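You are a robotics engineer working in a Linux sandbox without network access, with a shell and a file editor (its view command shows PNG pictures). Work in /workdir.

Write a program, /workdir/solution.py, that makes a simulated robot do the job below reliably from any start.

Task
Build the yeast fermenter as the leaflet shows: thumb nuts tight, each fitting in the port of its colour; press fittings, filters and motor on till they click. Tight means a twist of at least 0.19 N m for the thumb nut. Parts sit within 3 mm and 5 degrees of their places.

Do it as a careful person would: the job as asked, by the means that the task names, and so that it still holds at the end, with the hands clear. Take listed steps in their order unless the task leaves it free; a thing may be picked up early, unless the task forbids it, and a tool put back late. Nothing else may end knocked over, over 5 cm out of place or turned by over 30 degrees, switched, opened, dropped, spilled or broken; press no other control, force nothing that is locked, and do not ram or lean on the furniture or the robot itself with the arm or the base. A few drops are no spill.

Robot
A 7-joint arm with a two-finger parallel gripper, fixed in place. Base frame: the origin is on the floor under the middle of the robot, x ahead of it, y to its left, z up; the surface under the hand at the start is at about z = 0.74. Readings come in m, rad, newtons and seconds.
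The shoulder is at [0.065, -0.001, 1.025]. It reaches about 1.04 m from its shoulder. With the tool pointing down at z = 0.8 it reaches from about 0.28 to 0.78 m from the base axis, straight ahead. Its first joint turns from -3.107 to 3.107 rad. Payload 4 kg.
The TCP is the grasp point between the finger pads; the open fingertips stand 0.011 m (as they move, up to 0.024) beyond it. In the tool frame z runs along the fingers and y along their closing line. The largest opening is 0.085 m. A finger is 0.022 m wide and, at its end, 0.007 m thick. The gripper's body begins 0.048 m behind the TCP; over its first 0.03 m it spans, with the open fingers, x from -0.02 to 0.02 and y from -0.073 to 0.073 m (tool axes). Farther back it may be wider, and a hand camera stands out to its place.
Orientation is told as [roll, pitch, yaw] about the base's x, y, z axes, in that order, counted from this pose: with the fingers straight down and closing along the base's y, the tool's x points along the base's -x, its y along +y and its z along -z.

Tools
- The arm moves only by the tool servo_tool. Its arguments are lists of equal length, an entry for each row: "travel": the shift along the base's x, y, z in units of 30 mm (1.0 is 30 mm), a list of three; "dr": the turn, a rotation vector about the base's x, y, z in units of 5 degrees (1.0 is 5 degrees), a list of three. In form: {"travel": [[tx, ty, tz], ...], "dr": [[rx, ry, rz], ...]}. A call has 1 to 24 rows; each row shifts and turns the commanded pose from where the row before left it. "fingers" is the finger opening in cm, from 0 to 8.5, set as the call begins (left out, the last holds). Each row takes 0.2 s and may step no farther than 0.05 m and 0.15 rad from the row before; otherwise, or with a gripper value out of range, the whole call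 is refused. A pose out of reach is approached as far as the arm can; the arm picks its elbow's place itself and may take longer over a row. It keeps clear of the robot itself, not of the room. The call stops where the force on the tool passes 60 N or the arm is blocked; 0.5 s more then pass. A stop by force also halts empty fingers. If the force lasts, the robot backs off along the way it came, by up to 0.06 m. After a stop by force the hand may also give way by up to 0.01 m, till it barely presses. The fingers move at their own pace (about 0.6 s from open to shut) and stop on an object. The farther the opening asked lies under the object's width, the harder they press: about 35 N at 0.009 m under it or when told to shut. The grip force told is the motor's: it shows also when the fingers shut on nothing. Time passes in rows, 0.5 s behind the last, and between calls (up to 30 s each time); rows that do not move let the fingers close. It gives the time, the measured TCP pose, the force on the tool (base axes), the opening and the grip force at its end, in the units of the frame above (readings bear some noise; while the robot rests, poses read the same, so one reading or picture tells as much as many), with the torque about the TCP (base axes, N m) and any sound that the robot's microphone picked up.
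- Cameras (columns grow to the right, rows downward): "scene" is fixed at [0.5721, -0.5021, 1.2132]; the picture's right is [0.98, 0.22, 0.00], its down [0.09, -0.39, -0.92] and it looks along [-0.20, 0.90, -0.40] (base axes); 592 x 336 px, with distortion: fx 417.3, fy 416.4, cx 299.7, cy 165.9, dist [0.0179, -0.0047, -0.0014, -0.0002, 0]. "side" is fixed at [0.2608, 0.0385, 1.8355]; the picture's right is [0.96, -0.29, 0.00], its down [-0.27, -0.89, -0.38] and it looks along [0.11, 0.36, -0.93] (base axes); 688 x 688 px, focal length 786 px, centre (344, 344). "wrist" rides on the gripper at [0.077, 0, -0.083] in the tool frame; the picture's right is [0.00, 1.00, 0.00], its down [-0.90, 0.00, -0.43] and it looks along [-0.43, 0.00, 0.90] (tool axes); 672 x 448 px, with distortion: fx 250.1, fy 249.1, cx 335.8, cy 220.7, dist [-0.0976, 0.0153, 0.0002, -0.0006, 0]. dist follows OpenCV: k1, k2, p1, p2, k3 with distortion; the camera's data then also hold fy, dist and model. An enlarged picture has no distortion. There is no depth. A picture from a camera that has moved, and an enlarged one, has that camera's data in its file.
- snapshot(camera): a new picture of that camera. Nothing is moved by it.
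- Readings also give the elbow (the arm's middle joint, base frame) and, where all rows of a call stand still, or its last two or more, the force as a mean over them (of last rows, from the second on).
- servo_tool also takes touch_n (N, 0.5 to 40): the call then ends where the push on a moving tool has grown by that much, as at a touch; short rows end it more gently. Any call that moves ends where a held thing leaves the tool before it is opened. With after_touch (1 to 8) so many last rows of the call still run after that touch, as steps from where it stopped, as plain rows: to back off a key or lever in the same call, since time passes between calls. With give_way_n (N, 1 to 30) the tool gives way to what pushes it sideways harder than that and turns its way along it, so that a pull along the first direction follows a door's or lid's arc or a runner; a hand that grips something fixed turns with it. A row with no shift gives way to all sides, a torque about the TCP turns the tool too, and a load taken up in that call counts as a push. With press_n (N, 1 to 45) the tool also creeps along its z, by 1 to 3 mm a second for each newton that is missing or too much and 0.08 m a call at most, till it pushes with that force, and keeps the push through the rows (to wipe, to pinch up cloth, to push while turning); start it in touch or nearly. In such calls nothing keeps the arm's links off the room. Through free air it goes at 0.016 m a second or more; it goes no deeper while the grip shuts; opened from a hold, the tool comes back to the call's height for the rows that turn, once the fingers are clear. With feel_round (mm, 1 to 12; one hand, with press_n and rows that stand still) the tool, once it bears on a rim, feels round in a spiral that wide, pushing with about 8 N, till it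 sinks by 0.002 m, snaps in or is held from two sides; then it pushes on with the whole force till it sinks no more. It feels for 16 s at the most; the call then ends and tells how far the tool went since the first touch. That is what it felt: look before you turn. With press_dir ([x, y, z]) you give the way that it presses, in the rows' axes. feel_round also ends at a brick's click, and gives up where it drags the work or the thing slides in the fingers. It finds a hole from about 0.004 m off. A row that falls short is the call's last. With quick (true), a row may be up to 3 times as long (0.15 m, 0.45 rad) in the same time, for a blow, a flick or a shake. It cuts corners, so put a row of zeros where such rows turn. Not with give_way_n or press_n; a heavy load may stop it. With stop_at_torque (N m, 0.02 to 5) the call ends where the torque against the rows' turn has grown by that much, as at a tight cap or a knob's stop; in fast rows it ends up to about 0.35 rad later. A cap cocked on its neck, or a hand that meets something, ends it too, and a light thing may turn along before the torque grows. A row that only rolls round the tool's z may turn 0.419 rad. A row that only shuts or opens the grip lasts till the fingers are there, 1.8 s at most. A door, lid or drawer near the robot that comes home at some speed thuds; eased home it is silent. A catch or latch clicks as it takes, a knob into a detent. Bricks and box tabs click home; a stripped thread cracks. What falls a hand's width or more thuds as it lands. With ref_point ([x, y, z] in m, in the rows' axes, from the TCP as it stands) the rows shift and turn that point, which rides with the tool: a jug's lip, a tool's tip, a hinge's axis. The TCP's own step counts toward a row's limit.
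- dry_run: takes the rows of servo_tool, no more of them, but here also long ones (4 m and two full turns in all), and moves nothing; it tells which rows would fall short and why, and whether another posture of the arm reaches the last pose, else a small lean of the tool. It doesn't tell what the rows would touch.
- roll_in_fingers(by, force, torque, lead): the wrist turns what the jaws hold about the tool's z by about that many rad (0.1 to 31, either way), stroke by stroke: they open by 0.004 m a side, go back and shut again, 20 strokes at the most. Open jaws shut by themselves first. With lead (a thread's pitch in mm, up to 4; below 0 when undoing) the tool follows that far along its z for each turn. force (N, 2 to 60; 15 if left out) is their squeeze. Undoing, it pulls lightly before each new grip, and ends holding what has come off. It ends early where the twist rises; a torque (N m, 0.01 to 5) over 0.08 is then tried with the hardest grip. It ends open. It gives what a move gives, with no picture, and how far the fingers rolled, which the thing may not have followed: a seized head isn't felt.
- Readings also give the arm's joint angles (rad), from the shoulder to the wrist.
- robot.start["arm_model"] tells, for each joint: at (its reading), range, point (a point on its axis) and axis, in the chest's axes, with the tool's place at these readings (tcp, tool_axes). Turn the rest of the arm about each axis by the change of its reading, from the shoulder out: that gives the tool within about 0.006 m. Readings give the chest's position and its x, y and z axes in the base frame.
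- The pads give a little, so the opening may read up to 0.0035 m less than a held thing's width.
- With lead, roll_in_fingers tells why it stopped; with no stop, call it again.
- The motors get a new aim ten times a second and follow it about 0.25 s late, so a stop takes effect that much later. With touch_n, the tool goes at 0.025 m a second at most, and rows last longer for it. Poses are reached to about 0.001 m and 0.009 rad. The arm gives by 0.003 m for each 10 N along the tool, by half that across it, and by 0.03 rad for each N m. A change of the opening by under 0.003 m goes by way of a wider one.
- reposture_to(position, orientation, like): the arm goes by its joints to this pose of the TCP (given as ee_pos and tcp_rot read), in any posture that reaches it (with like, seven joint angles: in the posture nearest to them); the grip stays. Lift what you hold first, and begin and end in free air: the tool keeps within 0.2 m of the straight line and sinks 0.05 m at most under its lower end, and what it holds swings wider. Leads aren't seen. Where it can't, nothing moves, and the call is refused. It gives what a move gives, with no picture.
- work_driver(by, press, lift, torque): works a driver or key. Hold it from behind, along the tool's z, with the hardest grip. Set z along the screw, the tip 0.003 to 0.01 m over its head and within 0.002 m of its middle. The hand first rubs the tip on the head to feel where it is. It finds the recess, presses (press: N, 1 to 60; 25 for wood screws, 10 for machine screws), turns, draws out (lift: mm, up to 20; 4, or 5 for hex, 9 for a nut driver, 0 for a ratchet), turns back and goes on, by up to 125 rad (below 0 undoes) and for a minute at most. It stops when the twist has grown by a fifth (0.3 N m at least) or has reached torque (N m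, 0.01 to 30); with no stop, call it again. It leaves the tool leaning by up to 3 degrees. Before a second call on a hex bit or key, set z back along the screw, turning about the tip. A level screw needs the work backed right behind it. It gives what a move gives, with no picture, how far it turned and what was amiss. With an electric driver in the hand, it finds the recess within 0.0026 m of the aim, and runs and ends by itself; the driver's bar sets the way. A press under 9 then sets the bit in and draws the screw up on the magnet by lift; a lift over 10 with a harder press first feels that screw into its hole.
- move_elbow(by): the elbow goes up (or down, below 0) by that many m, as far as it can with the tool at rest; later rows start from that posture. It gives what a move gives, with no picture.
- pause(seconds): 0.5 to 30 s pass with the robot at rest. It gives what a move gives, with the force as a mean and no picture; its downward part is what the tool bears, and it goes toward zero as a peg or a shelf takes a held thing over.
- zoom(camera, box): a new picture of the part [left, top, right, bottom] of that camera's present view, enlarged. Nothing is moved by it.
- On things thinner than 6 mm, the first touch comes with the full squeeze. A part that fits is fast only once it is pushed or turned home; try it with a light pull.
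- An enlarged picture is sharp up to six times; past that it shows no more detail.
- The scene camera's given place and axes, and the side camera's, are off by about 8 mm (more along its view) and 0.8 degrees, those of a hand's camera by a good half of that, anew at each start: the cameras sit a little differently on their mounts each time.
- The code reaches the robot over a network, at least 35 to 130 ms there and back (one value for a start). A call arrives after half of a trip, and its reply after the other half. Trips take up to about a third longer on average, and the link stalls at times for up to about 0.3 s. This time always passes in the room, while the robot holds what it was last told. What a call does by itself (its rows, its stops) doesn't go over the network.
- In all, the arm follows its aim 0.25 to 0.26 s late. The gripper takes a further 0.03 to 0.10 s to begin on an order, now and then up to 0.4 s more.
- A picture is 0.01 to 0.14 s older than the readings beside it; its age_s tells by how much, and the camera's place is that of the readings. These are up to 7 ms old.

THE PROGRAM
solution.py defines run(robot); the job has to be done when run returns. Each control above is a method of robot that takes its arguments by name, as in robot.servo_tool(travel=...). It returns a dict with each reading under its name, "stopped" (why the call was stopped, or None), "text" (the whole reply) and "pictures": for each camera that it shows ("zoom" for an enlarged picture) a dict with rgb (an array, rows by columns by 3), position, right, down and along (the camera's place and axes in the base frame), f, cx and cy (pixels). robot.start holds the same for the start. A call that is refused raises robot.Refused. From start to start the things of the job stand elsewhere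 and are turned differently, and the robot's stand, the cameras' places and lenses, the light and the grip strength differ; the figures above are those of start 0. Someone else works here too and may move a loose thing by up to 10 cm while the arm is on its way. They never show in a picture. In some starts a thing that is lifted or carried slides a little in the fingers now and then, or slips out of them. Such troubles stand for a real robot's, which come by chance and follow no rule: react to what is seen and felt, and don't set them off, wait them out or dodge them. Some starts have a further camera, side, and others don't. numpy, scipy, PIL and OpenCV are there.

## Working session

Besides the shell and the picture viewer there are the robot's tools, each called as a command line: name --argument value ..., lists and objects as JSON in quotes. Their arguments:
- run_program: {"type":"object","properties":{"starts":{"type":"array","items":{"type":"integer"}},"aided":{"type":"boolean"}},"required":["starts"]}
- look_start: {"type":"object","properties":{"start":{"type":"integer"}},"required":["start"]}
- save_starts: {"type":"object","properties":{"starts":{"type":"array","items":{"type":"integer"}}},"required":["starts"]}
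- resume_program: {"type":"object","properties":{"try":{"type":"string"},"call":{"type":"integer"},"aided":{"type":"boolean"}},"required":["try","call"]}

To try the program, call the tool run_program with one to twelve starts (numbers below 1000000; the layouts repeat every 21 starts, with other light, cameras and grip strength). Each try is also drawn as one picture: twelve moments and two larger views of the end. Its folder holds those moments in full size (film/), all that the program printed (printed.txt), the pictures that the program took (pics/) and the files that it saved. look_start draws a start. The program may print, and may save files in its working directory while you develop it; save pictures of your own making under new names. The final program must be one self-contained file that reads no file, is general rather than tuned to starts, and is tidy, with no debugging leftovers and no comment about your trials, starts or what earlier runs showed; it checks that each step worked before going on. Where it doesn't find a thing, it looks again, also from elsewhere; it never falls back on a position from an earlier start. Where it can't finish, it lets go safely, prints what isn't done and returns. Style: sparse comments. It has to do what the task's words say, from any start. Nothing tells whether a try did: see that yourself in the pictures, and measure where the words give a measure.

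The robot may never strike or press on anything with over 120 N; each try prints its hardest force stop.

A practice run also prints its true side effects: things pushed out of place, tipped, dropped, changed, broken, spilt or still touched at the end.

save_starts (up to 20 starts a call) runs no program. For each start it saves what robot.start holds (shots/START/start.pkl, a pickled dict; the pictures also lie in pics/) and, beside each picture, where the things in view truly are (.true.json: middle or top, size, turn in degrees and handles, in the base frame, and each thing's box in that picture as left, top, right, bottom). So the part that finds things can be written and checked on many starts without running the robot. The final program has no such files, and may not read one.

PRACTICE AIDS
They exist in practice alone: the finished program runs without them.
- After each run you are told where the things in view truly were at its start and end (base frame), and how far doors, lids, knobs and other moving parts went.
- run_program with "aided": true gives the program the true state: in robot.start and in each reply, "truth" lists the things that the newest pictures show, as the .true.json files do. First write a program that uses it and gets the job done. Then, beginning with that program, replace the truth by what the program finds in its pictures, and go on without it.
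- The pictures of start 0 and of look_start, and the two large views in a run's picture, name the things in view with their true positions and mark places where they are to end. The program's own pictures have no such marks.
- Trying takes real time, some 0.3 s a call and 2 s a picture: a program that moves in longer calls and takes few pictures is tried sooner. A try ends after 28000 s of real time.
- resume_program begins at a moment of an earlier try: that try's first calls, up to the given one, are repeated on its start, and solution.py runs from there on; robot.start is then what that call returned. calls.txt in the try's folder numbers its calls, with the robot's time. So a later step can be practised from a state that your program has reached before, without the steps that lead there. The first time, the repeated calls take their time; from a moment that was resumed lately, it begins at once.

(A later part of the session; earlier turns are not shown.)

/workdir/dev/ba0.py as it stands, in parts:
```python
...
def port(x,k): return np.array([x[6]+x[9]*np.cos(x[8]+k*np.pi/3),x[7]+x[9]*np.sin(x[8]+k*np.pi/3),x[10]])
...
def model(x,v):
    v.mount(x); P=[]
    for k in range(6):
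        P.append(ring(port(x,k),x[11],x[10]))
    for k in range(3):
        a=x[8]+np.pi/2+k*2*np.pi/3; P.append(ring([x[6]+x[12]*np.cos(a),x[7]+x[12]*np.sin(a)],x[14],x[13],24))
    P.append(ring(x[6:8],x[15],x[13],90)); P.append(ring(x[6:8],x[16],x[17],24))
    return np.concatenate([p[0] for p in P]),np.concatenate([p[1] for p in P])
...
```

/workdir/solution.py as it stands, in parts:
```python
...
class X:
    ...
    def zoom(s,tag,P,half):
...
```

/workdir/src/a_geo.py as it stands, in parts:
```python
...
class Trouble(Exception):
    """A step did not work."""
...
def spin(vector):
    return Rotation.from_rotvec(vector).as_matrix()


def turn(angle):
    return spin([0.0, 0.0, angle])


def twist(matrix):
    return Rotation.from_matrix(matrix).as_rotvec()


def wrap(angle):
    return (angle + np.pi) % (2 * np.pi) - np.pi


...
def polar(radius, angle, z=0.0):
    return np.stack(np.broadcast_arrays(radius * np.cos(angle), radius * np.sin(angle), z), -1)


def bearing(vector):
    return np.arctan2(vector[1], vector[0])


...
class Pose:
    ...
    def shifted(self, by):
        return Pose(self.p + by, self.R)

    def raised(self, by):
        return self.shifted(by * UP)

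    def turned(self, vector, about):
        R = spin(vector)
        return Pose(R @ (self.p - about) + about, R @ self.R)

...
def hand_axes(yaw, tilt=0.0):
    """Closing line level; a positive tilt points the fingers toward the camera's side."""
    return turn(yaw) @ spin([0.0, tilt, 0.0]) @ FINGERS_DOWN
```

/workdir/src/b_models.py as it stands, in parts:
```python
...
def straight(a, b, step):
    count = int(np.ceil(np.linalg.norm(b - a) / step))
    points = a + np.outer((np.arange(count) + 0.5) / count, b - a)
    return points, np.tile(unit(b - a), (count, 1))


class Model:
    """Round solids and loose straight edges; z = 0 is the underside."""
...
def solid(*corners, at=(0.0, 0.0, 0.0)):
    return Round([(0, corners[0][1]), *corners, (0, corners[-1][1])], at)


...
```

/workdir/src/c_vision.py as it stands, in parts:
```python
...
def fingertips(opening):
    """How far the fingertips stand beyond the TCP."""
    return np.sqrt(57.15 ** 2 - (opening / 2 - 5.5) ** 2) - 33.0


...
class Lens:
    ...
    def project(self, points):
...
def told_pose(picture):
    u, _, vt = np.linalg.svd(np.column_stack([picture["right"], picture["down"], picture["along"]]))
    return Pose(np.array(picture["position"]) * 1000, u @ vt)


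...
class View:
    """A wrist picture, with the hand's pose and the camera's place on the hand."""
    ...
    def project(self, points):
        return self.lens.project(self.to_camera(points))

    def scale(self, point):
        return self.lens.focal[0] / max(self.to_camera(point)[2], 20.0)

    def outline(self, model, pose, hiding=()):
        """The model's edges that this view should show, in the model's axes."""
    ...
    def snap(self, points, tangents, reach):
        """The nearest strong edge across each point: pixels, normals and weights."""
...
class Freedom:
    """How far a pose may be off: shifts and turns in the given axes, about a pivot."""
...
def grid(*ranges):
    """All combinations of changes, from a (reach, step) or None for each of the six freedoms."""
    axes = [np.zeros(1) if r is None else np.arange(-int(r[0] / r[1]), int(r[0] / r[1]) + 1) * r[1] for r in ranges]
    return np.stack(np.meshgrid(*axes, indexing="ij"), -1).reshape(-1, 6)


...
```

View /workdir/dev/m1.png

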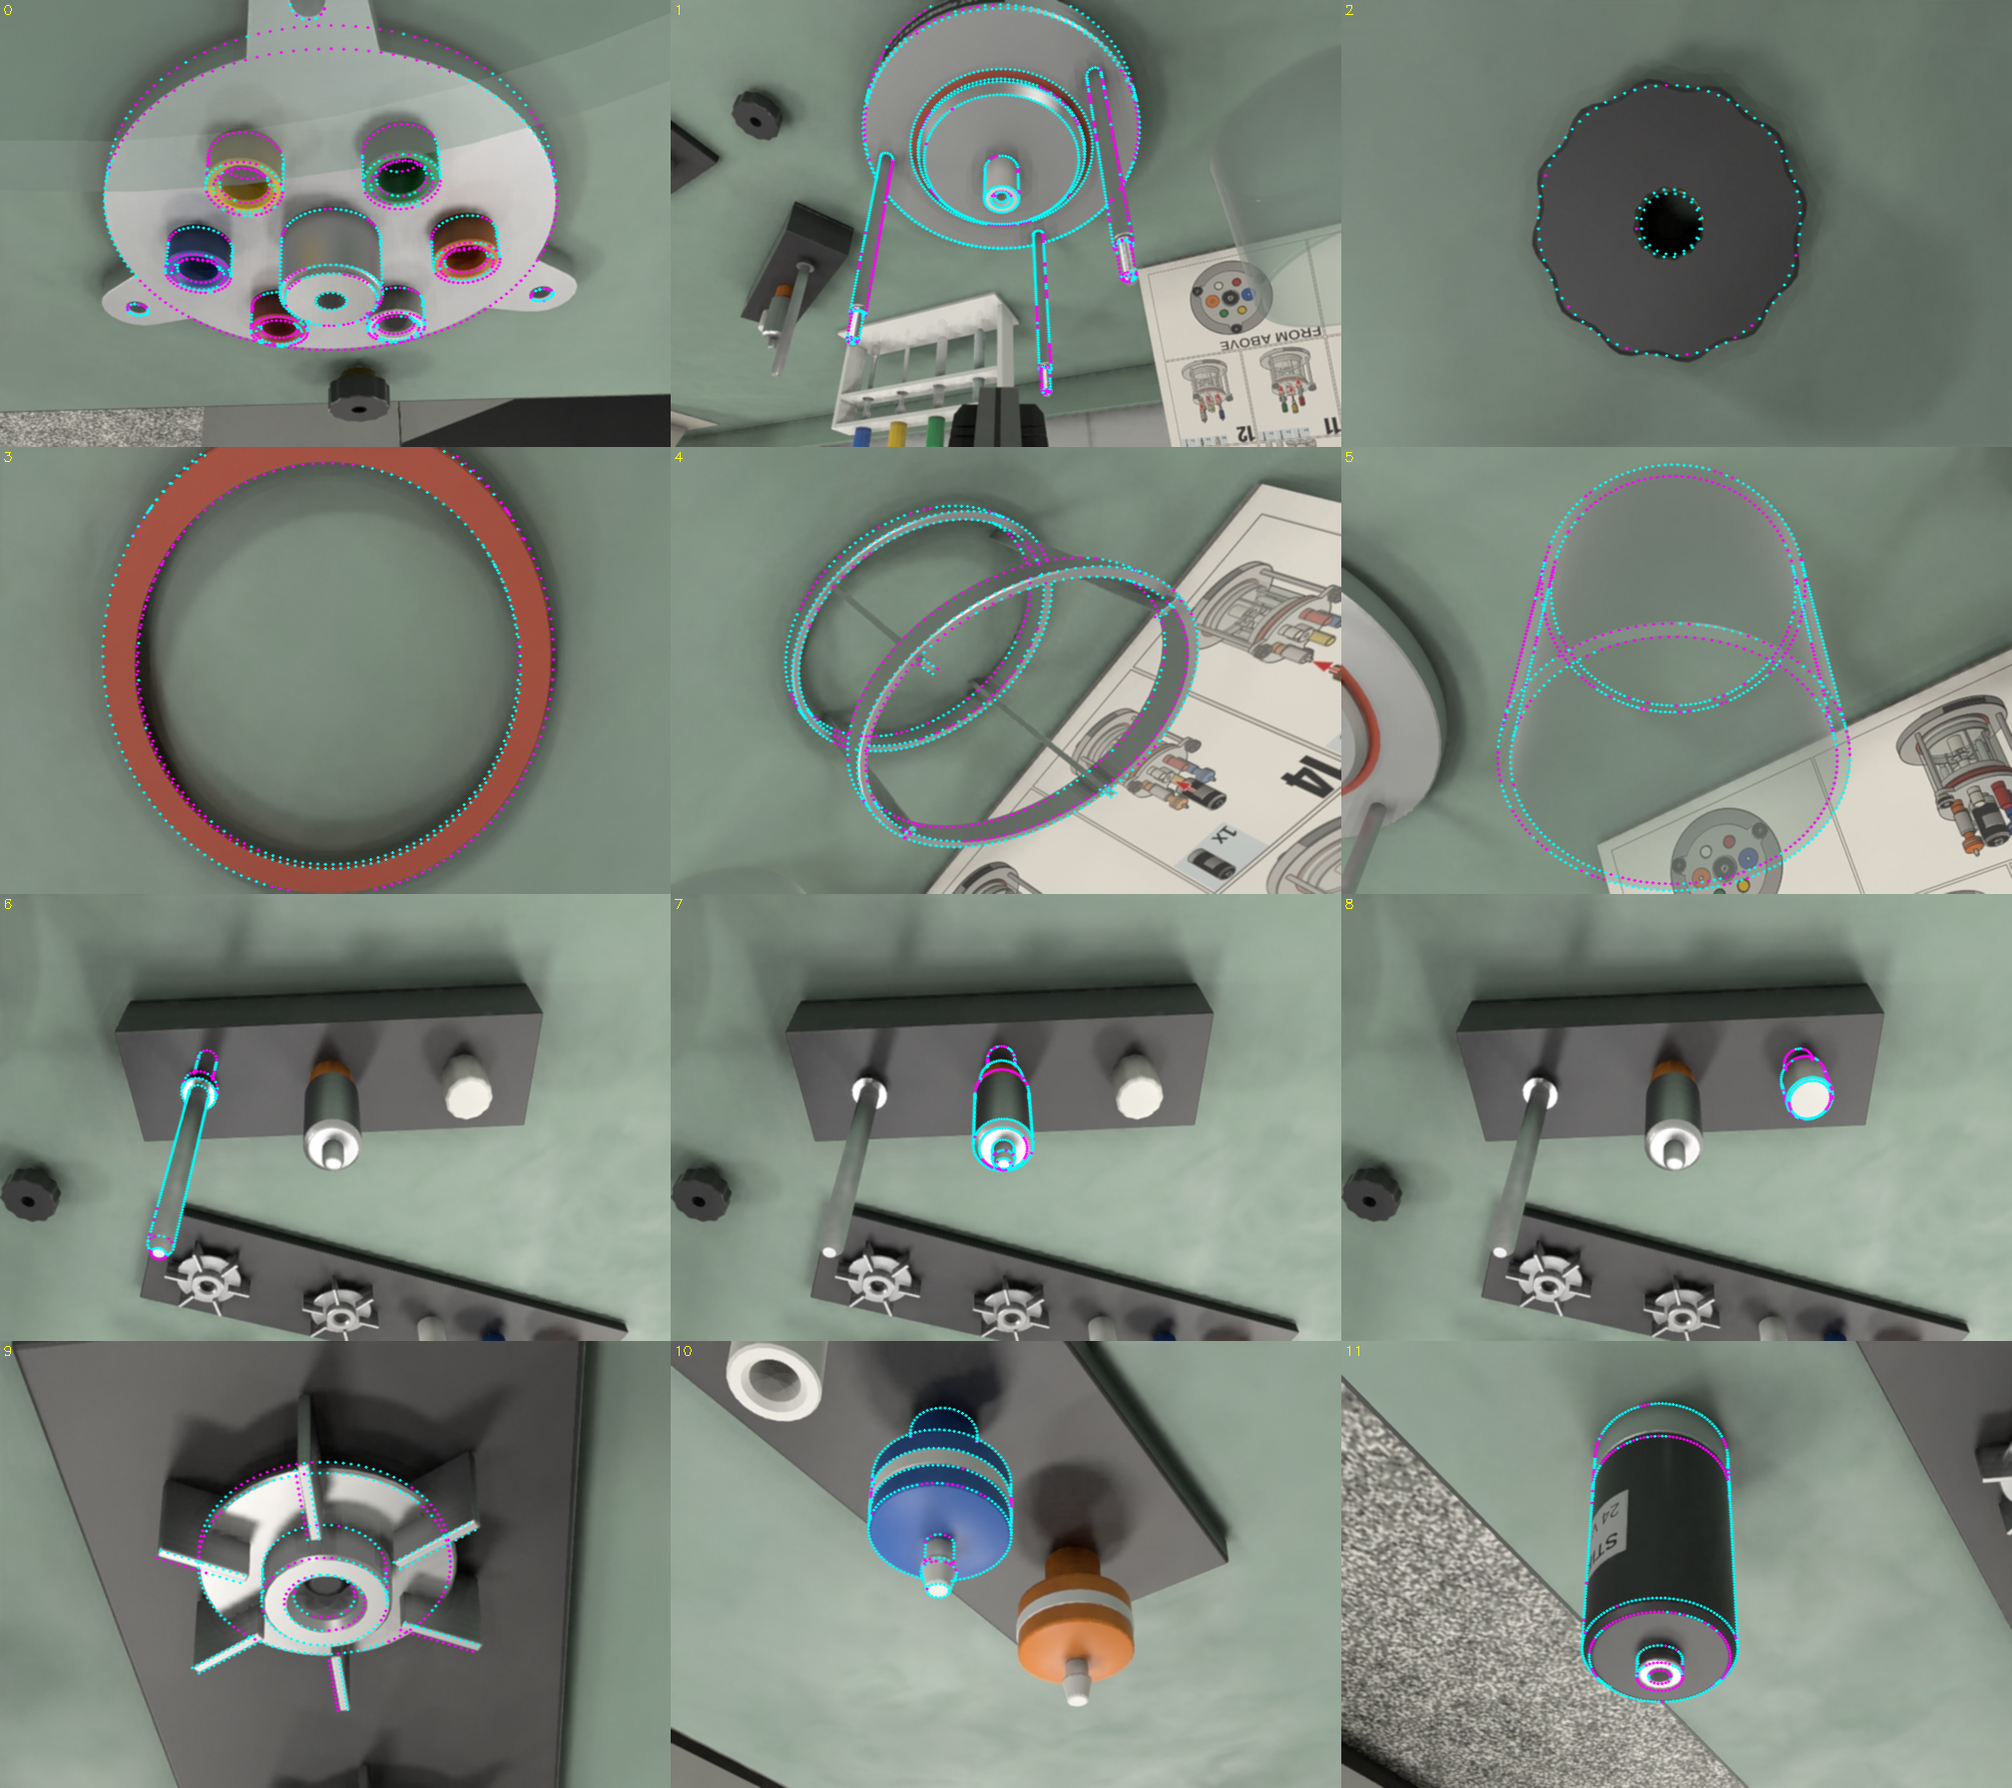

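```bash
cd /workdir; cat > src/d_arm.py <<'E'
# ---------------------------------------------------------------- the arm

SHOULDER = np.array([60.0, 0.0, 1025.0])
UPPER_ARM, FOREARM, WRIST = 420.8, 314.4, 309.5


def wrist_roll(hand):
    """About what the last joint reads at this pose."""
    return wrap(np.pi + hand.yaw - bearing(hand.p - SHOULDER))


def reach_margin(hand):
    """How far the pose lies inside the arm's reach."""
    out = hand.p - WRIST * hand.R[:, 2] - SHOULDER
    length = np.linalg.norm(out)
    bend = np.arccos(np.clip((length ** 2 + FOREARM ** 2 - UPPER_ARM ** 2) / (2 * length * FOREARM), -1, 1))
    forearm = polar(1.0, bearing(out)) * np.cos(slope := np.arcsin(out[2] / length) - bend) + UP * np.sin(slope)
    flex = np.arccos(np.clip(forearm @ hand.R[:, 2], -1, 1))
    return min(UPPER_ARM + FOREARM - 8 - length, length - 255, 200 * (2.0 - flex))


def hand_cloud(opening):
    """Points on the outside of the hand, in tool axes."""
    tip, half = fingertips(opening), opening / 2
    finger = [(11, half, tip - 36), (11, half, tip), (11, half + 7, tip), (11, half + 13.5, tip - 8),
              (11, half + 14, tip - 30), (19, half + 16, tip - 38), (14, half + 34, tip - 42),
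              (14, 64 + 0.13 * opening, -62), (14, 64 + 0.13 * opening, -85)]
    knuckle = [(19, half + 1, tip - 38), (19, 13, -48), (20, 0, -48), (38, 0, -78)]
    points = [straight(np.multiply(a, [sx, sy, 1.0]), np.multiply(b, [sx, sy, 1.0]) + 1e-3, 7)[0]
              for chain in (finger, knuckle) for a, b in zip(chain, chain[1:]) for sx in (-1, 0, 1) for sy in (-1, 1)]
    points += [np.multiply(finger[1:3], [sx, sy, 1]) for sx in (-1, 1) for sy in (-1, 1)]
    around = np.arange(24) * np.pi / 12
    points += [polar(r, around, z) for r, z in ((40, -80), (44, -110), (47, -150), (48, -200), (48, -260))]
    points += [np.array([(x, y, z) for x in np.linspace(45, 100, 7) for y in np.linspace(-20, 20, 5) for z in (-66, -110)])]
    return np.concatenate(points)


def clearance(points, obstacles):
    """The least distance from the points to upright capsules (x1, y1, x2, y2, radius, top) and the bench."""
    least = points[:, 2].min() - BENCH + 8
    if len(obstacles):
        o = np.array(obstacles)
        o = o[np.hypot(*((o[:, :2] + o[:, 2:4]) / 2 - points[0, :2]).T) < 420]
        run, q = o[:, 2:4] - o[:, :2], points[:, None, :2] - o[:, :2]
        t = np.clip((q * run).sum(-1) / ((run * run).sum(-1) + 1e-9), 0, 1)
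        side = np.linalg.norm(q - t[..., None] * run, axis=-1) - o[:, 4]
        above = points[:, 2:] - o[:, 5]
        apart = np.where((side > 0) & (above > 0), np.hypot(side, above), np.maximum(side, above))
        least = min(least, apart.min(initial=1e9))
    return least


class Arm:
    def __init__(self, robot):
        self.robot, self.reply = robot, robot.start
        self.aim = self.hand
        self.mount = CAMERA
        self.lens = Lens(robot.start["pictures"]["wrist"])
        self.offsets = []
        self.heard = ""

    @property
    def hand(self):
        R = Rotation.from_euler("xyz", self.reply["tcp_rot"]).as_matrix() @ FINGERS_DOWN
        return Pose(np.array(self.reply["ee_pos"]) * 1000, R)

    @property
    def opening(self):
        return self.reply["grip_width"] * 1000

    @property
    def force(self):
        return np.array(self.reply.get("mean force", self.reply["force"]))

    def call(self, control, **arguments):
        self.reply = getattr(self.robot, control)(**arguments)
        self.heard += self.reply["text"]
        return self.reply

    def follow(self, poses, opening=None, **options):
        """Moves through the poses, one to a row; tells why it stopped short, if it did."""
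        if opening is not None:
            options["fingers"] = float(np.clip(opening, 0, 85)) / 10
        for first in range(0, len(poses), 24):
            chain = [self.aim, *poses[first:first + 24]]
            self.call("servo_tool", **options,
                      travel=[((b.p - a.p) / 30).tolist() for a, b in zip(chain, chain[1:])],
                      dr=[(twist(b.R @ a.R.T) / np.radians(5)).tolist() for a, b in zip(chain, chain[1:])])
            hand, self.aim = self.hand, chain[-1]
            if (self.reply["stopped"] or "press_n" in options or abs(hand.p - self.aim.p).max() > 3
                    or abs(twist(hand.R @ self.aim.R.T)).max() > 0.03):
                self.aim = hand
            if self.reply["stopped"]:
                break
        return self.reply["stopped"]

    def line(self, goal, step=40.0, rest=0, **options):
        start = self.aim
        shift, rotation = goal.p - start.p, twist(goal.R @ start.R.T)
        rows = int(max(1, np.ceil(np.linalg.norm(shift) / step), np.ceil(np.linalg.norm(rotation) / 0.12)))
        poses = [Pose(start.p + shift * k / rows, spin(rotation * k / rows) @ start.R) for k in range(1, rows + 1)]
        return self.follow(poses + [goal] * rest, **options)

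    def fingers(self, opening):
        self.follow([self.aim], opening)

    def wait(self, rows=3):
        self.follow([self.aim] * rows)

    def travel(self, goal, height, step=44.0, **options):
        """Up to the height, across and down to the goal, turning the way that the wrist allows."""
        start = self.aim
        roll = self.reply["joint angles"][6]
        roll += wrap(wrist_roll(start) - roll)
        swing = wrap(bearing(goal.p - SHOULDER) - bearing(start.p - SHOULDER))
        yaw = wrist_roll(goal) - roll + swing
        leans = [turn(-pose.yaw) @ pose.R for pose in (start, goal)]
        tipping = twist(leans[1] @ leans[0].T)

        def across(s):
            p = start.p + (goal.p - start.p) * s
            pose = Pose([*p[:2], max(p[2], height)], turn(start.yaw + yaw * s) @ spin(tipping * s) @ leans[0])
            outward = polar(1.0, bearing(p - SHOULDER)) * (4 if gap(p, SHOULDER) < 400 else -4)
            for _ in range(40):
                pose = pose.shifted(outward) if reach_margin(pose) < 0 else pose
            return pose

        corners = [start] + [across(s) for s in np.linspace(0, 1, 41)] + [goal]
        return self.follow(paced(corners, step) + [goal], **options)

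    def view(self, points=None):
        """A wrist picture; given points, enlarged to show just these."""
        if points is None:
            picture = self.robot.snapshot(camera="wrist")["pictures"]["wrist"]
        else:
            pixels = self.lens.project((self.hand @ self.mount).inv()(points))
            low, high = np.clip(pixels.min(0), 0, self.lens.size), np.clip(pixels.max(0), 0, self.lens.size)
            half = self.lens.size / 2 * np.clip(((high - low) / self.lens.size).max(), 1 / 6, 1)
            middle = np.clip((low + high) / 2, half, self.lens.size - half)
            box = [int(round(v)) for v in (*(middle - half), *(middle + half))]
            picture = self.robot.zoom(camera="wrist", box=box)["pictures"]["zoom"]
        hand = told_pose(picture) @ CAMERA.inv()
        self.offsets.append(hand.p - self.hand.p)
        return View(picture, hand.shifted(-np.median(self.offsets[:7], 0)), self.mount, self.opening)


def paced(corners, step):
    """Rows along a chain of poses, with a gentle start and stop."""
    pairs = list(zip(corners, corners[1:]))
    turns = [twist(b.R @ a.R.T) for a, b in pairs]
    costs = [max(np.linalg.norm(b.p - a.p) / step, np.linalg.norm(w) / 0.14, 1e-6) for (a, b), w in zip(pairs, turns)]
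    marks = np.concatenate([[0], np.cumsum(costs)])
    shares = np.ones(int(np.ceil(marks[-1])) + 1)
    shares[[0, -1]] = 0.5
    poses = []
    for mark in np.cumsum(shares) / shares.sum() * marks[-1]:
        k = min(np.searchsorted(marks, mark), len(pairs)) - 1
        (a, b), s = pairs[k], (mark - marks[k]) / costs[k]
        poses.append(Pose(a.p + (b.p - a.p) * s, spin(turns[k] * s) @ a.R))
    return poses


E
cat > src/f_job.py <<'E'
# ---------------------------------------------------------------- the job

class Part:
    """A loose part. The fingertips reach down to `floor` on it and close across `width`, `off` from its axis."""

    def __init__(self, name, model, width, floor, pad=10.0, off=0.0, play=14.0, lift=20.0, symmetry=0, sunk=0.0):
        self.name, self.model, self.width, self.floor, self.pad, self.off = name, model, width, floor, pad, off
        self.play, self.lift, self.symmetry, self.sunk = play, lift, symmetry, sunk
        self.pose, self.placed = None, False

    def grip(self, yaw, tilt, side=1):
        R = hand_axes(yaw, tilt)
        height = self.floor + self.pad * np.cos(tilt) + 11 * abs(np.sin(tilt))
        point = self.pose([0, 0, height]) + side * self.off * R[:, 1]
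        return Pose(point - (fingertips(self.width) - self.pad) * R[:, 2], R)

    def bounds(self, pose, margin):
        around = np.arange(12) * np.pi / 6
        return pose(np.concatenate([polar(self.model.radius + margin, around, z) for z in (-margin / 2, self.model.height + margin / 2)]))


def kit():
    fitting = dict(width=18, play=12, lift=112, pad=12)
    parts = [
        Part("shaft", SHAFT, 8, 105, pad=15, play=22, lift=40, sunk=28),
        Part("lower impeller", IMPELLER, 48, 2.5, pad=6, symmetry=6),
        Part("spacer", SPACER, 16, 5, play=16),
        Part("upper impeller", IMPELLER, 48, 2.5, pad=6, symmetry=6),
        Part("glass", GLASS, 4, 92, pad=14, off=58, play=22),
        Part("cage", CAGE, 3, 86, pad=5, off=53, play=18, symmetry=4),
        Part("gasket", GASKET, 9.5, 2.5, pad=6, off=59.7, play=18),
        Part("plate", PLATE, 30, 11, pad=9, play=9, symmetry=1),
        *[Part(f"nut {k}", NUT, 25.5, 4, pad=7, play=16) for k in (1, 2, 3)],
        Part("yellow", THIN_PROBE, floor=106, sunk=100, **fitting),
        Part("green", PROBE, floor=106, sunk=100, **fitting),
        Part("red", PROBE, floor=106, sunk=100, **fitting),
        Part("white", PLUG, 18, 18.5, pad=8, play=12, lift=30, sunk=16),
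        Part("orange", CONDENSER, 22, 46, pad=12, play=12, lift=35, sunk=22),
        Part("blue", SPARGER, floor=116, sunk=110, **{**fitting, "lift": 122}),
        Part("orange filter", FILTER, 30, 11, play=12),
        Part("blue filter", FILTER, 30, 11, play=12),
        Part("motor", MOTOR, 40, 48, pad=13, play=12)]
    return {part.name: part for part in parts}


def post(point, radius, top):
    return (point[0], point[1], point[0], point[1], radius, top)


class Job:
    def __init__(self, robot):
        self.arm = Arm(robot)
        self.parts = kit()
        self.base = None
        self.stands = {}
        self.held, self.in_hand = None, None

    def obstacles(self, but=None):
        found = list(self.stands.values())
        if self.base is not None:
            found += [post(self.base.p, 90, self.base.p[2] + 30)]
            found += [post(stud, 4, self.base.p[2] + 161) for stud in self.base(STUDS)]
        for part in self.parts.values():
            if part.pose is None or part is but or part is self.held:
                continue
            if part.name == "plate":
                found += [post(part.pose.p, 66 if part.placed else 89, part.pose.p[2] + 8), post(part.pose.p, 15, part.pose.p[2] + 29)]
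                found += [post(port, 10, port[2]) for port in part.pose(list(PORTS.values()))]
            elif not (part.placed and part.off):
                found.append(post(part.pose.p, part.model.radius, part.pose.p[2] + part.model.height))
        return found

    def travel(self, goal, **options):
        """Moves to the goal with the hand and its load clear of all that stands on the way."""
        start, lowest = self.arm.aim, 0.0
        for hand in (start, goal):
            points = hand(hand_cloud(self.arm.opening))
            if self.held:
                points = np.concatenate([points, self.held.bounds(hand @ self.in_hand, 0)])
            lowest = max(lowest, hand.p[2] - points[:, 2].min())
        way = np.linspace(start.p, goal.p, 20)
        tops = [o[5] for o in self.obstacles() if clearance(way * [1, 1, 0] + BENCH * UP + 200 * UP, [(*o[:5], 2000)]) < 150]
        if self.arm.travel(goal, max(tops + [BENCH + 60]) + 20 + lowest, **options):
            raise Trouble(f"the arm stopped on its way: {self.arm.reply['stopped']}")

    def choose(self, candidates, opening, but=None, lift=30.0):
        """The best of (hand pose, extra cost) by reach, room around the hand and wrist angle."""
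        cloud, obstacles, best, least = hand_cloud(opening), self.obstacles(but), None, np.inf
        for hand, cost in candidates:
            roll = abs(wrist_roll(hand))
            margin = min(reach_margin(hand), reach_margin(hand.raised(lift)))
            cost += 0.6 * max(15 - margin, 0) + 5 * roll + 60 * max(roll - 2.1, 0)
            if margin < 0 or roll > 2.75 or cost > least:
                continue
            room = clearance(hand(cloud), obstacles)
            cost += 1.2 * max(20 - room, 0) + 25 * max(4 - room, 0)
            if room > 0.5 and cost < least:
                best, least = hand, cost
        if best is None:
            raise Trouble("no way to reach there")
        return best

    def plan_grip(self, part):
        yaws = np.arange(24) * np.pi / 12
        if part.model is IMPELLER:
            yaws = part.pose.yaw + np.pi / 2 + np.arange(6) * np.pi / 3
        elif part.model is CAGE:
            yaws = part.pose.yaw + np.add.outer(np.arange(4) * np.pi / 2, np.radians([28, 45, 62])).ravel()
        candidates = [(part.grip(yaw, tilt, side), 80 * abs(tilt)) for tilt in np.radians([0, 10, -10, 18, -18, 26, 34, 42])
                      for yaw in yaws for side in ((1, -1) if part.off else (1,))]
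        return self.choose(candidates, part.width + part.play, part, max(part.lift, self.hover_height(part)))

    @staticmethod
    def hover_height(part):
        return part.model.height - part.floor + 30

    def measure(self, part, reach=9.0):
        """Finds a standing part near where it is thought to be."""
        view = self.arm.view(part.bounds(part.pose, reach + 3))
        freedom = Freedom(part.pose, [reach, reach, 0.3, 0, 0, 0.2 if part.symmetry else 0])
        changes = grid((reach, 1), (reach, 1), None, None, None, (0.06, 0.03) if part.symmetry else None)
        hiding = [(Model(solid((200, -200), (200, 0))), part.pose.raised(part.sunk - 0.5))] if part.sunk else []
        return fit([view], part.model, freedom, changes, hiding=hiding)

    def measure_held(self, hiding=()):
        part = self.held
        pose = self.arm.hand @ self.in_hand
        view = self.arm.view(part.bounds(pose, 7))
        pose = view.hand @ self.in_hand
        pivot = view.hand([0, 0, fingertips(part.width) - part.pad])
        loose = 0.03 if part.off else 0.004
        freedom = Freedom(pose, [1.5, 0.4, 1.5, loose, 0.02, 0.05 if part.symmetry or part.off else 0], view.hand.R, pivot)
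        found, share = fit([view], part.model, freedom, hiding=hiding)
        self.log("held", part.name, share, view.hand.R.T @ (found.p - pose.p), view.hand.R.T @ twist(found.R @ pose.R.T))
        self.in_hand = view.hand.inv() @ found
        return share

    def log(self, *a):
        print(*a)

    def pick(self, part):
        arm = self.arm
        grip = self.plan_grip(part)
        self.travel(grip.raised(self.hover_height(part)), opening=part.width + part.play)
        before = part.pose
        part.pose, share = self.measure(part)
        self.log("seen", part.name, share, part.pose.p, part.pose.p - before.p, "roll", wrist_roll(grip), "tilt", np.pi - grip.lean)
        grip = grip.turned(wrap(part.pose.yaw - before.yaw) * UP, before.p).shifted(part.pose.p - before.p)
        arm.line(grip.raised(part.model.height - part.floor + 4))
        if arm.line(grip, touch_n=8):
            raise Trouble("touched")
        arm.fingers(0)
        self.held, self.in_hand = part, arm.hand.inv() @ part.pose
        centred = (self.in_hand.p[1] - np.sign(self.in_hand.p[1]) * part.off)
        self.in_hand = self.in_hand.shifted([0, -centred, 0])
        arm.line(grip.raised(part.lift), step=25)

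    def plan_place(self, seat, lift):
        """The hand's pose that puts the held part at the seat, turned as it suits."""
        part = self.held
        yaws = [0.0] if part.symmetry == 1 else np.arange(4) * np.pi / 2 if part.model is CAGE else np.arange(24) * np.pi / 12
        seats = [seat @ Pose(R=turn(yaw)) for yaw in yaws]
        hand = self.choose([(s @ self.in_hand.inv(), 0) for s in seats], part.width + part.play, lift=lift)
        return hand @ self.in_hand

    def hand_for(self, pose):
        return pose @ self.in_hand.inv()

    def bring(self, seat, entry, stop=0.0):
        """Brings the held part over its seat; it meets its guide `entry` above the seat."""
        seat = self.plan_place(seat.raised(stop), entry + 10 - stop).raised(-stop)
        self.travel(self.hand_for(seat.raised(entry + 10)), step=36)
        self.measure_held()
        self.arm.line(self.hand_for(seat.raised(entry + 3)))
        return seat

    def let_go(self, seat, rise):
        part = self.held
        self.arm.fingers(part.width + part.play)
        part.pose, part.placed, self.held = seat, True, None
        self.arm.line(self.arm.aim.raised(rise))

    def report(self, seat):
        now = self.arm.hand @ self.in_hand
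        self.log("   at", now.p - seat.p, "lean", now.lean, "force", self.arm.force)


E
cat > dev/hooks.py <<'E'

# ---- dev hooks
import pickle, time, re, os
np.set_printoptions(precision=3, suppress=True, linewidth=200)
COUNT = [0]
FITS = []
T0 = time.time()


class Spy:
    def __init__(self, robot):
        self._r = robot; self.start = robot.start; self.Refused = robot.Refused

    def __getattr__(self, name):
        def f(**k):
            r = getattr(self._r, name)(**k); COUNT[0] += 1
            if 'ee_pos' in r:
                known = ('time_s','ee_pos','tcp_rot','force','mean force','ft_torque','grip_width','finger_force','joint angles','elbow','joints allow','chest')
                extra = [l for l in r['text'].split('\n') if l and not l.startswith(known)]
                o = {a: (round(b, 2) if isinstance(b, float) else b) for a, b in k.items() if a not in ('travel', 'dr')}
                print(f"  #{COUNT[0]} t={r['time_s']:.0f}/{time.time()-T0:.0f} {name[:5]}{len(k.get('travel',[]))} {o} p={np.round(np.array(r['ee_pos'])*1000,1).tolist()} F={r.get('mean force',r['force'])} T={r['ft_torque']} w={r['grip_width']*1000:.1f}/{r['finger_force']:.0f} j3,7={r['joint angles'][2]:.1f},{r['joint angles'][6]:.1f}", r['stopped'] or '', extra or '')
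            return r
        return f


def overlay(v, model, pose, hiding=()):
    im = (255*(v.image.clip(0,255)/255)**0.8).astype(np.uint8)[...,::-1].copy(); P, T = v.outline(model, pose, hiding)
    if len(P):
        sc = v.scale(pose(P.mean(0))); px, n, w = v.snap(pose(P), T@pose.R.T, max(1.2, 0.3*sc)); uv = v.project(pose(P))
        ok = (abs(((uv-px)*n).sum(1)) < 0.9*max(1, 0.3*sc)) & (w > 0.4)
        for u, o in zip(uv, ok): cv2.circle(im, tuple(np.round(u*16).astype(int)), 12, (255,255,0) if o else (255,0,255), -1, cv2.LINE_AA, 4)
    return im


def mname(model):
    return next((k for k, v in globals().items() if v is model and k.isupper()), 'X')


_fit, _vinit = fit, View.__init__
def _vi(self, picture, hand, mount, opening):
    _vinit(self, picture, hand, mount, opening); self.call = COUNT[0]
View.__init__ = _vi


def fit(views, model, freedom, changes=None, blur=0.6, hiding=(), **k):
    pose, share = _fit(views, model, freedom, changes, blur, hiding, **k)
    P = lambda p: (p.p, p.R)
    FITS.append(dict(model=mname(model), views=[(v.call, P(v.hand), P(v.camera), v.opening) for v in views], pose=P(pose), share=share,
                     start=P(freedom.pose), spread=freedom.spread, axes=freedom.axes, pivot=freedom.pivot))
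    cv2.imwrite(f'fit_{views[-1].call:03d}_{len(FITS):03d}_{mname(model)}_{share*100:.0f}.jpg', overlay(views[-1], model, pose, hiding))
    pickle.dump(FITS, open('fits.pkl', 'wb'))
    return pose, share


def freeze(x):
    if isinstance(x, Pose): return ('POSE', x.p, x.R)
    if isinstance(x, dict): return {k: freeze(v) for k, v in x.items()}
    return x
def thaw(x):
    if isinstance(x, tuple) and len(x) == 3 and isinstance(x[0], str) and x[0] == 'POSE': return Pose(x[1], x[2])
    if isinstance(x, dict): return {k: thaw(v) for k, v in x.items()}
    return x


def checkpoint(job, tag):
    s = dict(count=COUNT[0], job={k: v for k, v in job.__dict__.items() if k not in ('arm', 'parts', 'held', 'views')}, held=job.held and job.held.name,
             parts={n: {k: v for k, v in p.__dict__.items() if k in ('pose', 'placed', 'sunk', 'home')} for n, p in job.parts.items()},
             arm={k: v for k, v in job.arm.__dict__.items() if k in ('aim', 'mount', 'offsets')}, reply={k: v for k, v in job.arm.reply.items() if k != 'pictures'}, lens=job.arm.lens.__dict__)
    pickle.dump(freeze(s), open(f'ck_{COUNT[0]}.pkl', 'wb'))
    print(f'== CHECKPOINT {COUNT[0]} before {tag}')


def restore(robot, path):
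    s = thaw(pickle.load(open(path, 'rb')))
    robot.start = dict(s['reply'], pictures=pickle.load(open('/workdir/shots/0/start.pkl', 'rb'))['pictures'])
    job = Job(robot); job.__dict__.update(s['job']); job.arm.__dict__.update(s['arm']); COUNT[0] = s['count']
    for n, p in s['parts'].items(): job.parts[n].__dict__.update(p)
    job.held = job.parts[s['held']] if s['held'] else None
    return job


def scene_shot(job, P, half, cam='scene'):
    import json
    c = SC[cam]; d = np.array(P)/1000 - c['position']; z = d@c['along']
    u = c['cx']+c['f']*(d@c['right'])/z; v = c['cy']+c['f']*(d@c['down'])/z; h = half/1000*c['f']/z
    H, W = c['rgb'].shape[:2]
    job.arm.robot.zoom(camera=cam, box=[max(0, int(u-h)), max(0, int(v-h)), min(W, int(u+h)), min(H, int(v+h))])

E
cat > dev/exp1.py <<'E'
SC = pickle.load(open('/workdir/shots/0/start.pkl', 'rb'))['pictures']
def run(robot):
    robot = Spy(robot)
    if RESUME:
        job = restore(robot, RESUME)
    else:
        job = Job(robot)
        job.arm.mount = Pose(*pickle.load(open('/workdir/dev/M0.pkl', 'rb')))
        job.arm.offsets = [np.array([-0.664, 0.452, 0.76])] * 7
        job.base = Pose([346.83, 431.21, 740], turn(np.radians(-44.82)))
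        for n, (x, y, z, a) in {'shaft': (497,311,744,0), 'lower impeller': (440,197,748,-40), 'upper impeller': (502,146,748,-40), 'spacer': (548,108,748,0),
            'glass': (264,624,740,0), 'cage': (120,773,740,-152), 'gasket': (-19,613,740,0), 'plate': (120.8,478,740,-44.5), 'nut 1': (381,279,740,0), 'nut 2': (218,370,740,0), 'nut 3': (52,401,740,0),
            'red': (570,494,762,0), 'green': (606,459,762,0), 'yellow': (642,424,762,0), 'blue': (677,389,752,0), 'orange': (549,294,750,0), 'white': (602,278,756,0),
            'blue filter': (583,80,748,0), 'orange filter': (625,45,748,0), 'motor': (396,105,740,0)}.items():
            job.parts[n].pose = Pose([x, y, z], turn(np.radians(a)))
        job.stands = {'rack': (555,509,692,374,16,862), 'block': (497,311,602,278,28,772), 'tray': (430,205,630,40,32,748)}
    arm, B = job.arm, job.base
    for name, z, entry, stop in STEPS:
        part = job.parts[name]
        if part.placed: continue
        checkpoint(job, name)
        job.pick(part)
        seat = job.bring(B.raised(z), entry, stop)
        scene_shot(job, (B.raised(z+entry).p + arm.hand.p)/2, 75)
        arm.line(job.hand_for(seat.raised(stop - (0 if stop else 3))), touch_n=6)
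        job.report(seat)
        job.let_go(seat, part.model.height - part.floor + 40)
        p, s = job.measure(part, 4); print('after', name, s, p.p - seat.p)
        scene_shot(job, B.raised(100).p, 90)
    checkpoint(job, 'end')
STEPS = [('shaft', 29.5, 28, 0), ('lower impeller', 63.5, 101, 38), ('spacer', 77.5, 87, 23), ('upper impeller', 105.5, 59, 0),
         ('glass', 22.3, 143, 0), ('cage', 30, 113, 28), ('gasket', 133.3, 32, 0), ('plate', 145, 20, 0)]
E
cat > dev/build.py <<'E'
import sys,glob
# build.py final | build.py EXPFILE [RESUME_CK]
src=''.join(open(f).read() for f in sorted(glob.glob('/workdir/src/*.py')))
if sys.argv[1]!='final':
    src+=open('/workdir/dev/hooks.py').read()+f"RESUME = {repr(sys.argv[2]) if len(sys.argv)>2 else None}\n"+open(sys.argv[1]).read()
open('/workdir/solution.py','w').write(src.rstrip()+'\n'); compile(src,'s','exec')
E
python3 dev/build.py dev/exp1.py
```

```text
(no output)
```

run_program --starts '[0]'

```text
start 0: the program crashed; ended at 84 s after 66 calls; force stops 0; side effects: ferm glass is still touched; picture: runs/006_start0/film.png
truly, at the start (base frame, m): stirrer shaft middle [0.497, 0.311, 0.811], turned -17.0 degrees; impeller middle [0.44, 0.197, 0.755], turned -40.0 degrees; impeller middle [0.502, 0.146, 0.755], turned -40.0 degrees; spacer sleeve middle [0.548, 0.108, 0.762], turned -40.0 degrees; glass cylinder middle [0.264, 0.624, 0.8], turned 78.0 degrees; baffle cage middle [0.12, 0.773, 0.79], turned -152.0 degrees; rim gasket middle [-0.019, 0.613, 0.746], turned 8.0 degrees; head plate middle [0.129, 0.486, 0.754], turned -45.0 degrees; thumb nut middle [0.381, 0.279, 0.748], turned 121.0 degrees; thumb nut middle [0.218, 0.37, 0.748], turned -42.0 degrees; thumb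 nut middle [0.052, 0.401, 0.748], turned -41.0 degrees; acidity probe middle [0.57, 0.494, 0.829], turned -44.0 degrees; oxygen probe middle [0.606, 0.459, 0.829], turned -44.0 degrees; temperature probe middle [0.642, 0.424, 0.829], turned -44.0 degrees; sparger tube middle [0.677, 0.389, 0.829], turned -44.0 degrees; condenser middle [0.549, 0.294, 0.792], turned -17.0 degrees
truly, at the end (base frame, m): stirrer shaft middle [0.347, 0.431, 0.837], turned 13.0 degrees; impeller middle [0.347, 0.431, 0.811], turned -45.0 degrees; impeller middle [0.347, 0.431, 0.853], turned 15.0 degrees; spacer sleeve middle [0.347, 0.432, 0.832], turned 40.0 degrees; glass cylinder middle [0.262, 0.623, 0.817], turned 78.0 degrees; baffle cage middle [0.12, 0.773, 0.79], turned -152.0 degrees; rim gasket middle [-0.019, 0.613, 0.746], turned 8.0 degrees; head plate middle [0.129, 0.486, 0.754], turned -45.0 degrees; thumb nut middle [0.381, 0.279, 0.748], turned 121.0 degrees; thumb nut middle [0.218, 0.37, 0.748], turned -42.0 degrees; thumb nut middle [0.052, 0.401, 0.748], turned -41.0 degrees; acidity probe middle [0.57, 0.494, 0.829], turned -44.0 degrees; oxygen probe middle [0.606, 0.459, 0.829], turned -44.0 degrees; temperature probe middle [0.642, 0.424, 0.829], turned -44.0 degrees; sparger tube middle [0.677, 0.389, 0.829], turned -44.0 degrees; condenser middle [0.549, 0.294, 0.792], turned -17.0 degrees
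-0.002 -0.001  0.005]
  #54 t=71/126 servo1 {} p=[346.8, 430.8, 930.6] F=[1.0, 0.4, -0.7] T=[0.04, 0.03, -0.03] w=48.2/34 j3,7=0.5,0.1  
  #56 t=74/136 servo2 {'touch_n': 6} p=[346.6, 431.0, 869.6] F=[-0.9, 0.6, 0.2] T=[0.02, 0.04, 0.01] w=48.2/35 j3,7=0.5,0.1 stopped in row 2: the force on the tool changed by as much as was asked; the commanded pose now lies on the row's line, as far along as the tool got ["stopped in row 2: the force on the tool changed by as much as was asked; the commanded pose now lies on the row's line, as far along as the tool got"]
   at [-0.042 -0.078  0.909] lean 0.0024736792315368187 force [-0.9  0.6  0.2]
  #57 t=75/138 servo1 {'fingers': 6.2} p=[346.6, 431.0, 869.5] F=[-0.3, 0.25, 0.58] T=[-0.03, -0.01, -0.01] w=62.2/0 j3,7=0.5,0.1  
  #58 t=76/140 servo2 {} p=[346.4, 430.5, 921.7] F=[-0.1, 1.1, -0.6] T=[0.03, 0.01, 0.01] w=62.2/0 j3,7=0.5,0.1  
after upper impeller 0.8040658831596375 [ 0.282 -0.327  0.644]
== CHECKPOINT 60 before glass
  #61 t=79/146 servo9 {'fingers': 2.6} p=[207.0, 639.3, 913.3] F=[0.8, -0.7, 0.1] T=[0.01, 0.0, 0.0] w=26.0/0 j3,7=0.3,0.1  
seen glass 0.540339469909668 [264.311 623.741 739.581] [ 0.311 -0.259 -0.419] roll -0.034239786442504805 tilt 0.0
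  #63 t=80/149 servo1 {} p=[207.1, 638.9, 886.3] F=[-0.9, 0.0, -0.2] T=[0.0, -0.05, -0.01] w=26.0/0 j3,7=0.3,0.1  
  #64 t=82/152 servo1 {'touch_n': 8} p=[208.0, 638.3, 853.8] F=[0.4, 1.2, 0.2] T=[0.04, 0.03, 0.0] w=26.0/0 j3,7=0.3,0.1  
  #65 t=84/154 servo1 {'fingers': 0.0} p=[208.0, 638.4, 854.2] F=[0.03, 0.19, 0.34] T=[0.06, -0.04, 0.04] w=4.7/33 j3,7=0.3,0.1  
  #66 t=84/156 servo1 {} p=[207.7, 637.4, 871.7] F=[0.9, -0.5, -4.4] T=[0.08, 0.2, 0.0] w=4.7/33 j3,7=0.3,0.1  
Traceback (most recent call last):
  File "solution.py", line 885, in run
    seat = job.bring(B.raised(z), entry, stop)
  File "solution.py", line 757, in bring
    seat = self.plan_place(seat.raised(stop), entry + 10 - stop).raised(-stop)
           ~~~~~~~~~~~~~~~^^^^^^^^^^^^^^^^^^^^^^^^^^^^^^^^^^^^^^
  File "solution.py", line 749, in plan_place
    hand = self.choose([(s @ self.in_hand.inv(), 0) for s in seats], part.width + part.play, lift=lift)
  File "solution.py", line 686, in choose
    raise Trouble("no way to reach there")
<run_path>.Trouble: no way to reach there
```

```bash
cd /workdir; ls; ls src dev runs; wc -l src/* dev/*.py
```

```text
dev
pics
runs
shots
solution.py
src
start0
dev:
M0.pkl
ba0.py
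bias.py
build.py
exp1.py
exp_base.py
hooks.py
m1.png
m2.png
m3.png
meas.py
meas2.py
meas3.py
mont.py
mount0.npy
showlog.py
t1.py
tab.py
vis0.py

runs:
003_start0
004_start0
005_start0
006_start0

src:
a_geo.py
b_models.py
c_vision.py
d_arm.py
f_job.py
   86 src/a_geo.py
  114 src/b_models.py
  224 src/c_vision.py
  162 src/d_arm.py
  187 src/f_job.py
   47 dev/ba0.py
   16 dev/bias.py
    6 dev/build.py
   32 dev/exp1.py
   36 dev/exp_base.py
   88 dev/hooks.py
   36 dev/meas.py
    8 dev/meas2.py
   35 dev/meas3.py
   17 dev/mont.py
    8 dev/showlog.py
   28 dev/t1.py
   10 dev/tab.py
   46 dev/vis0.py
 1186 total
```

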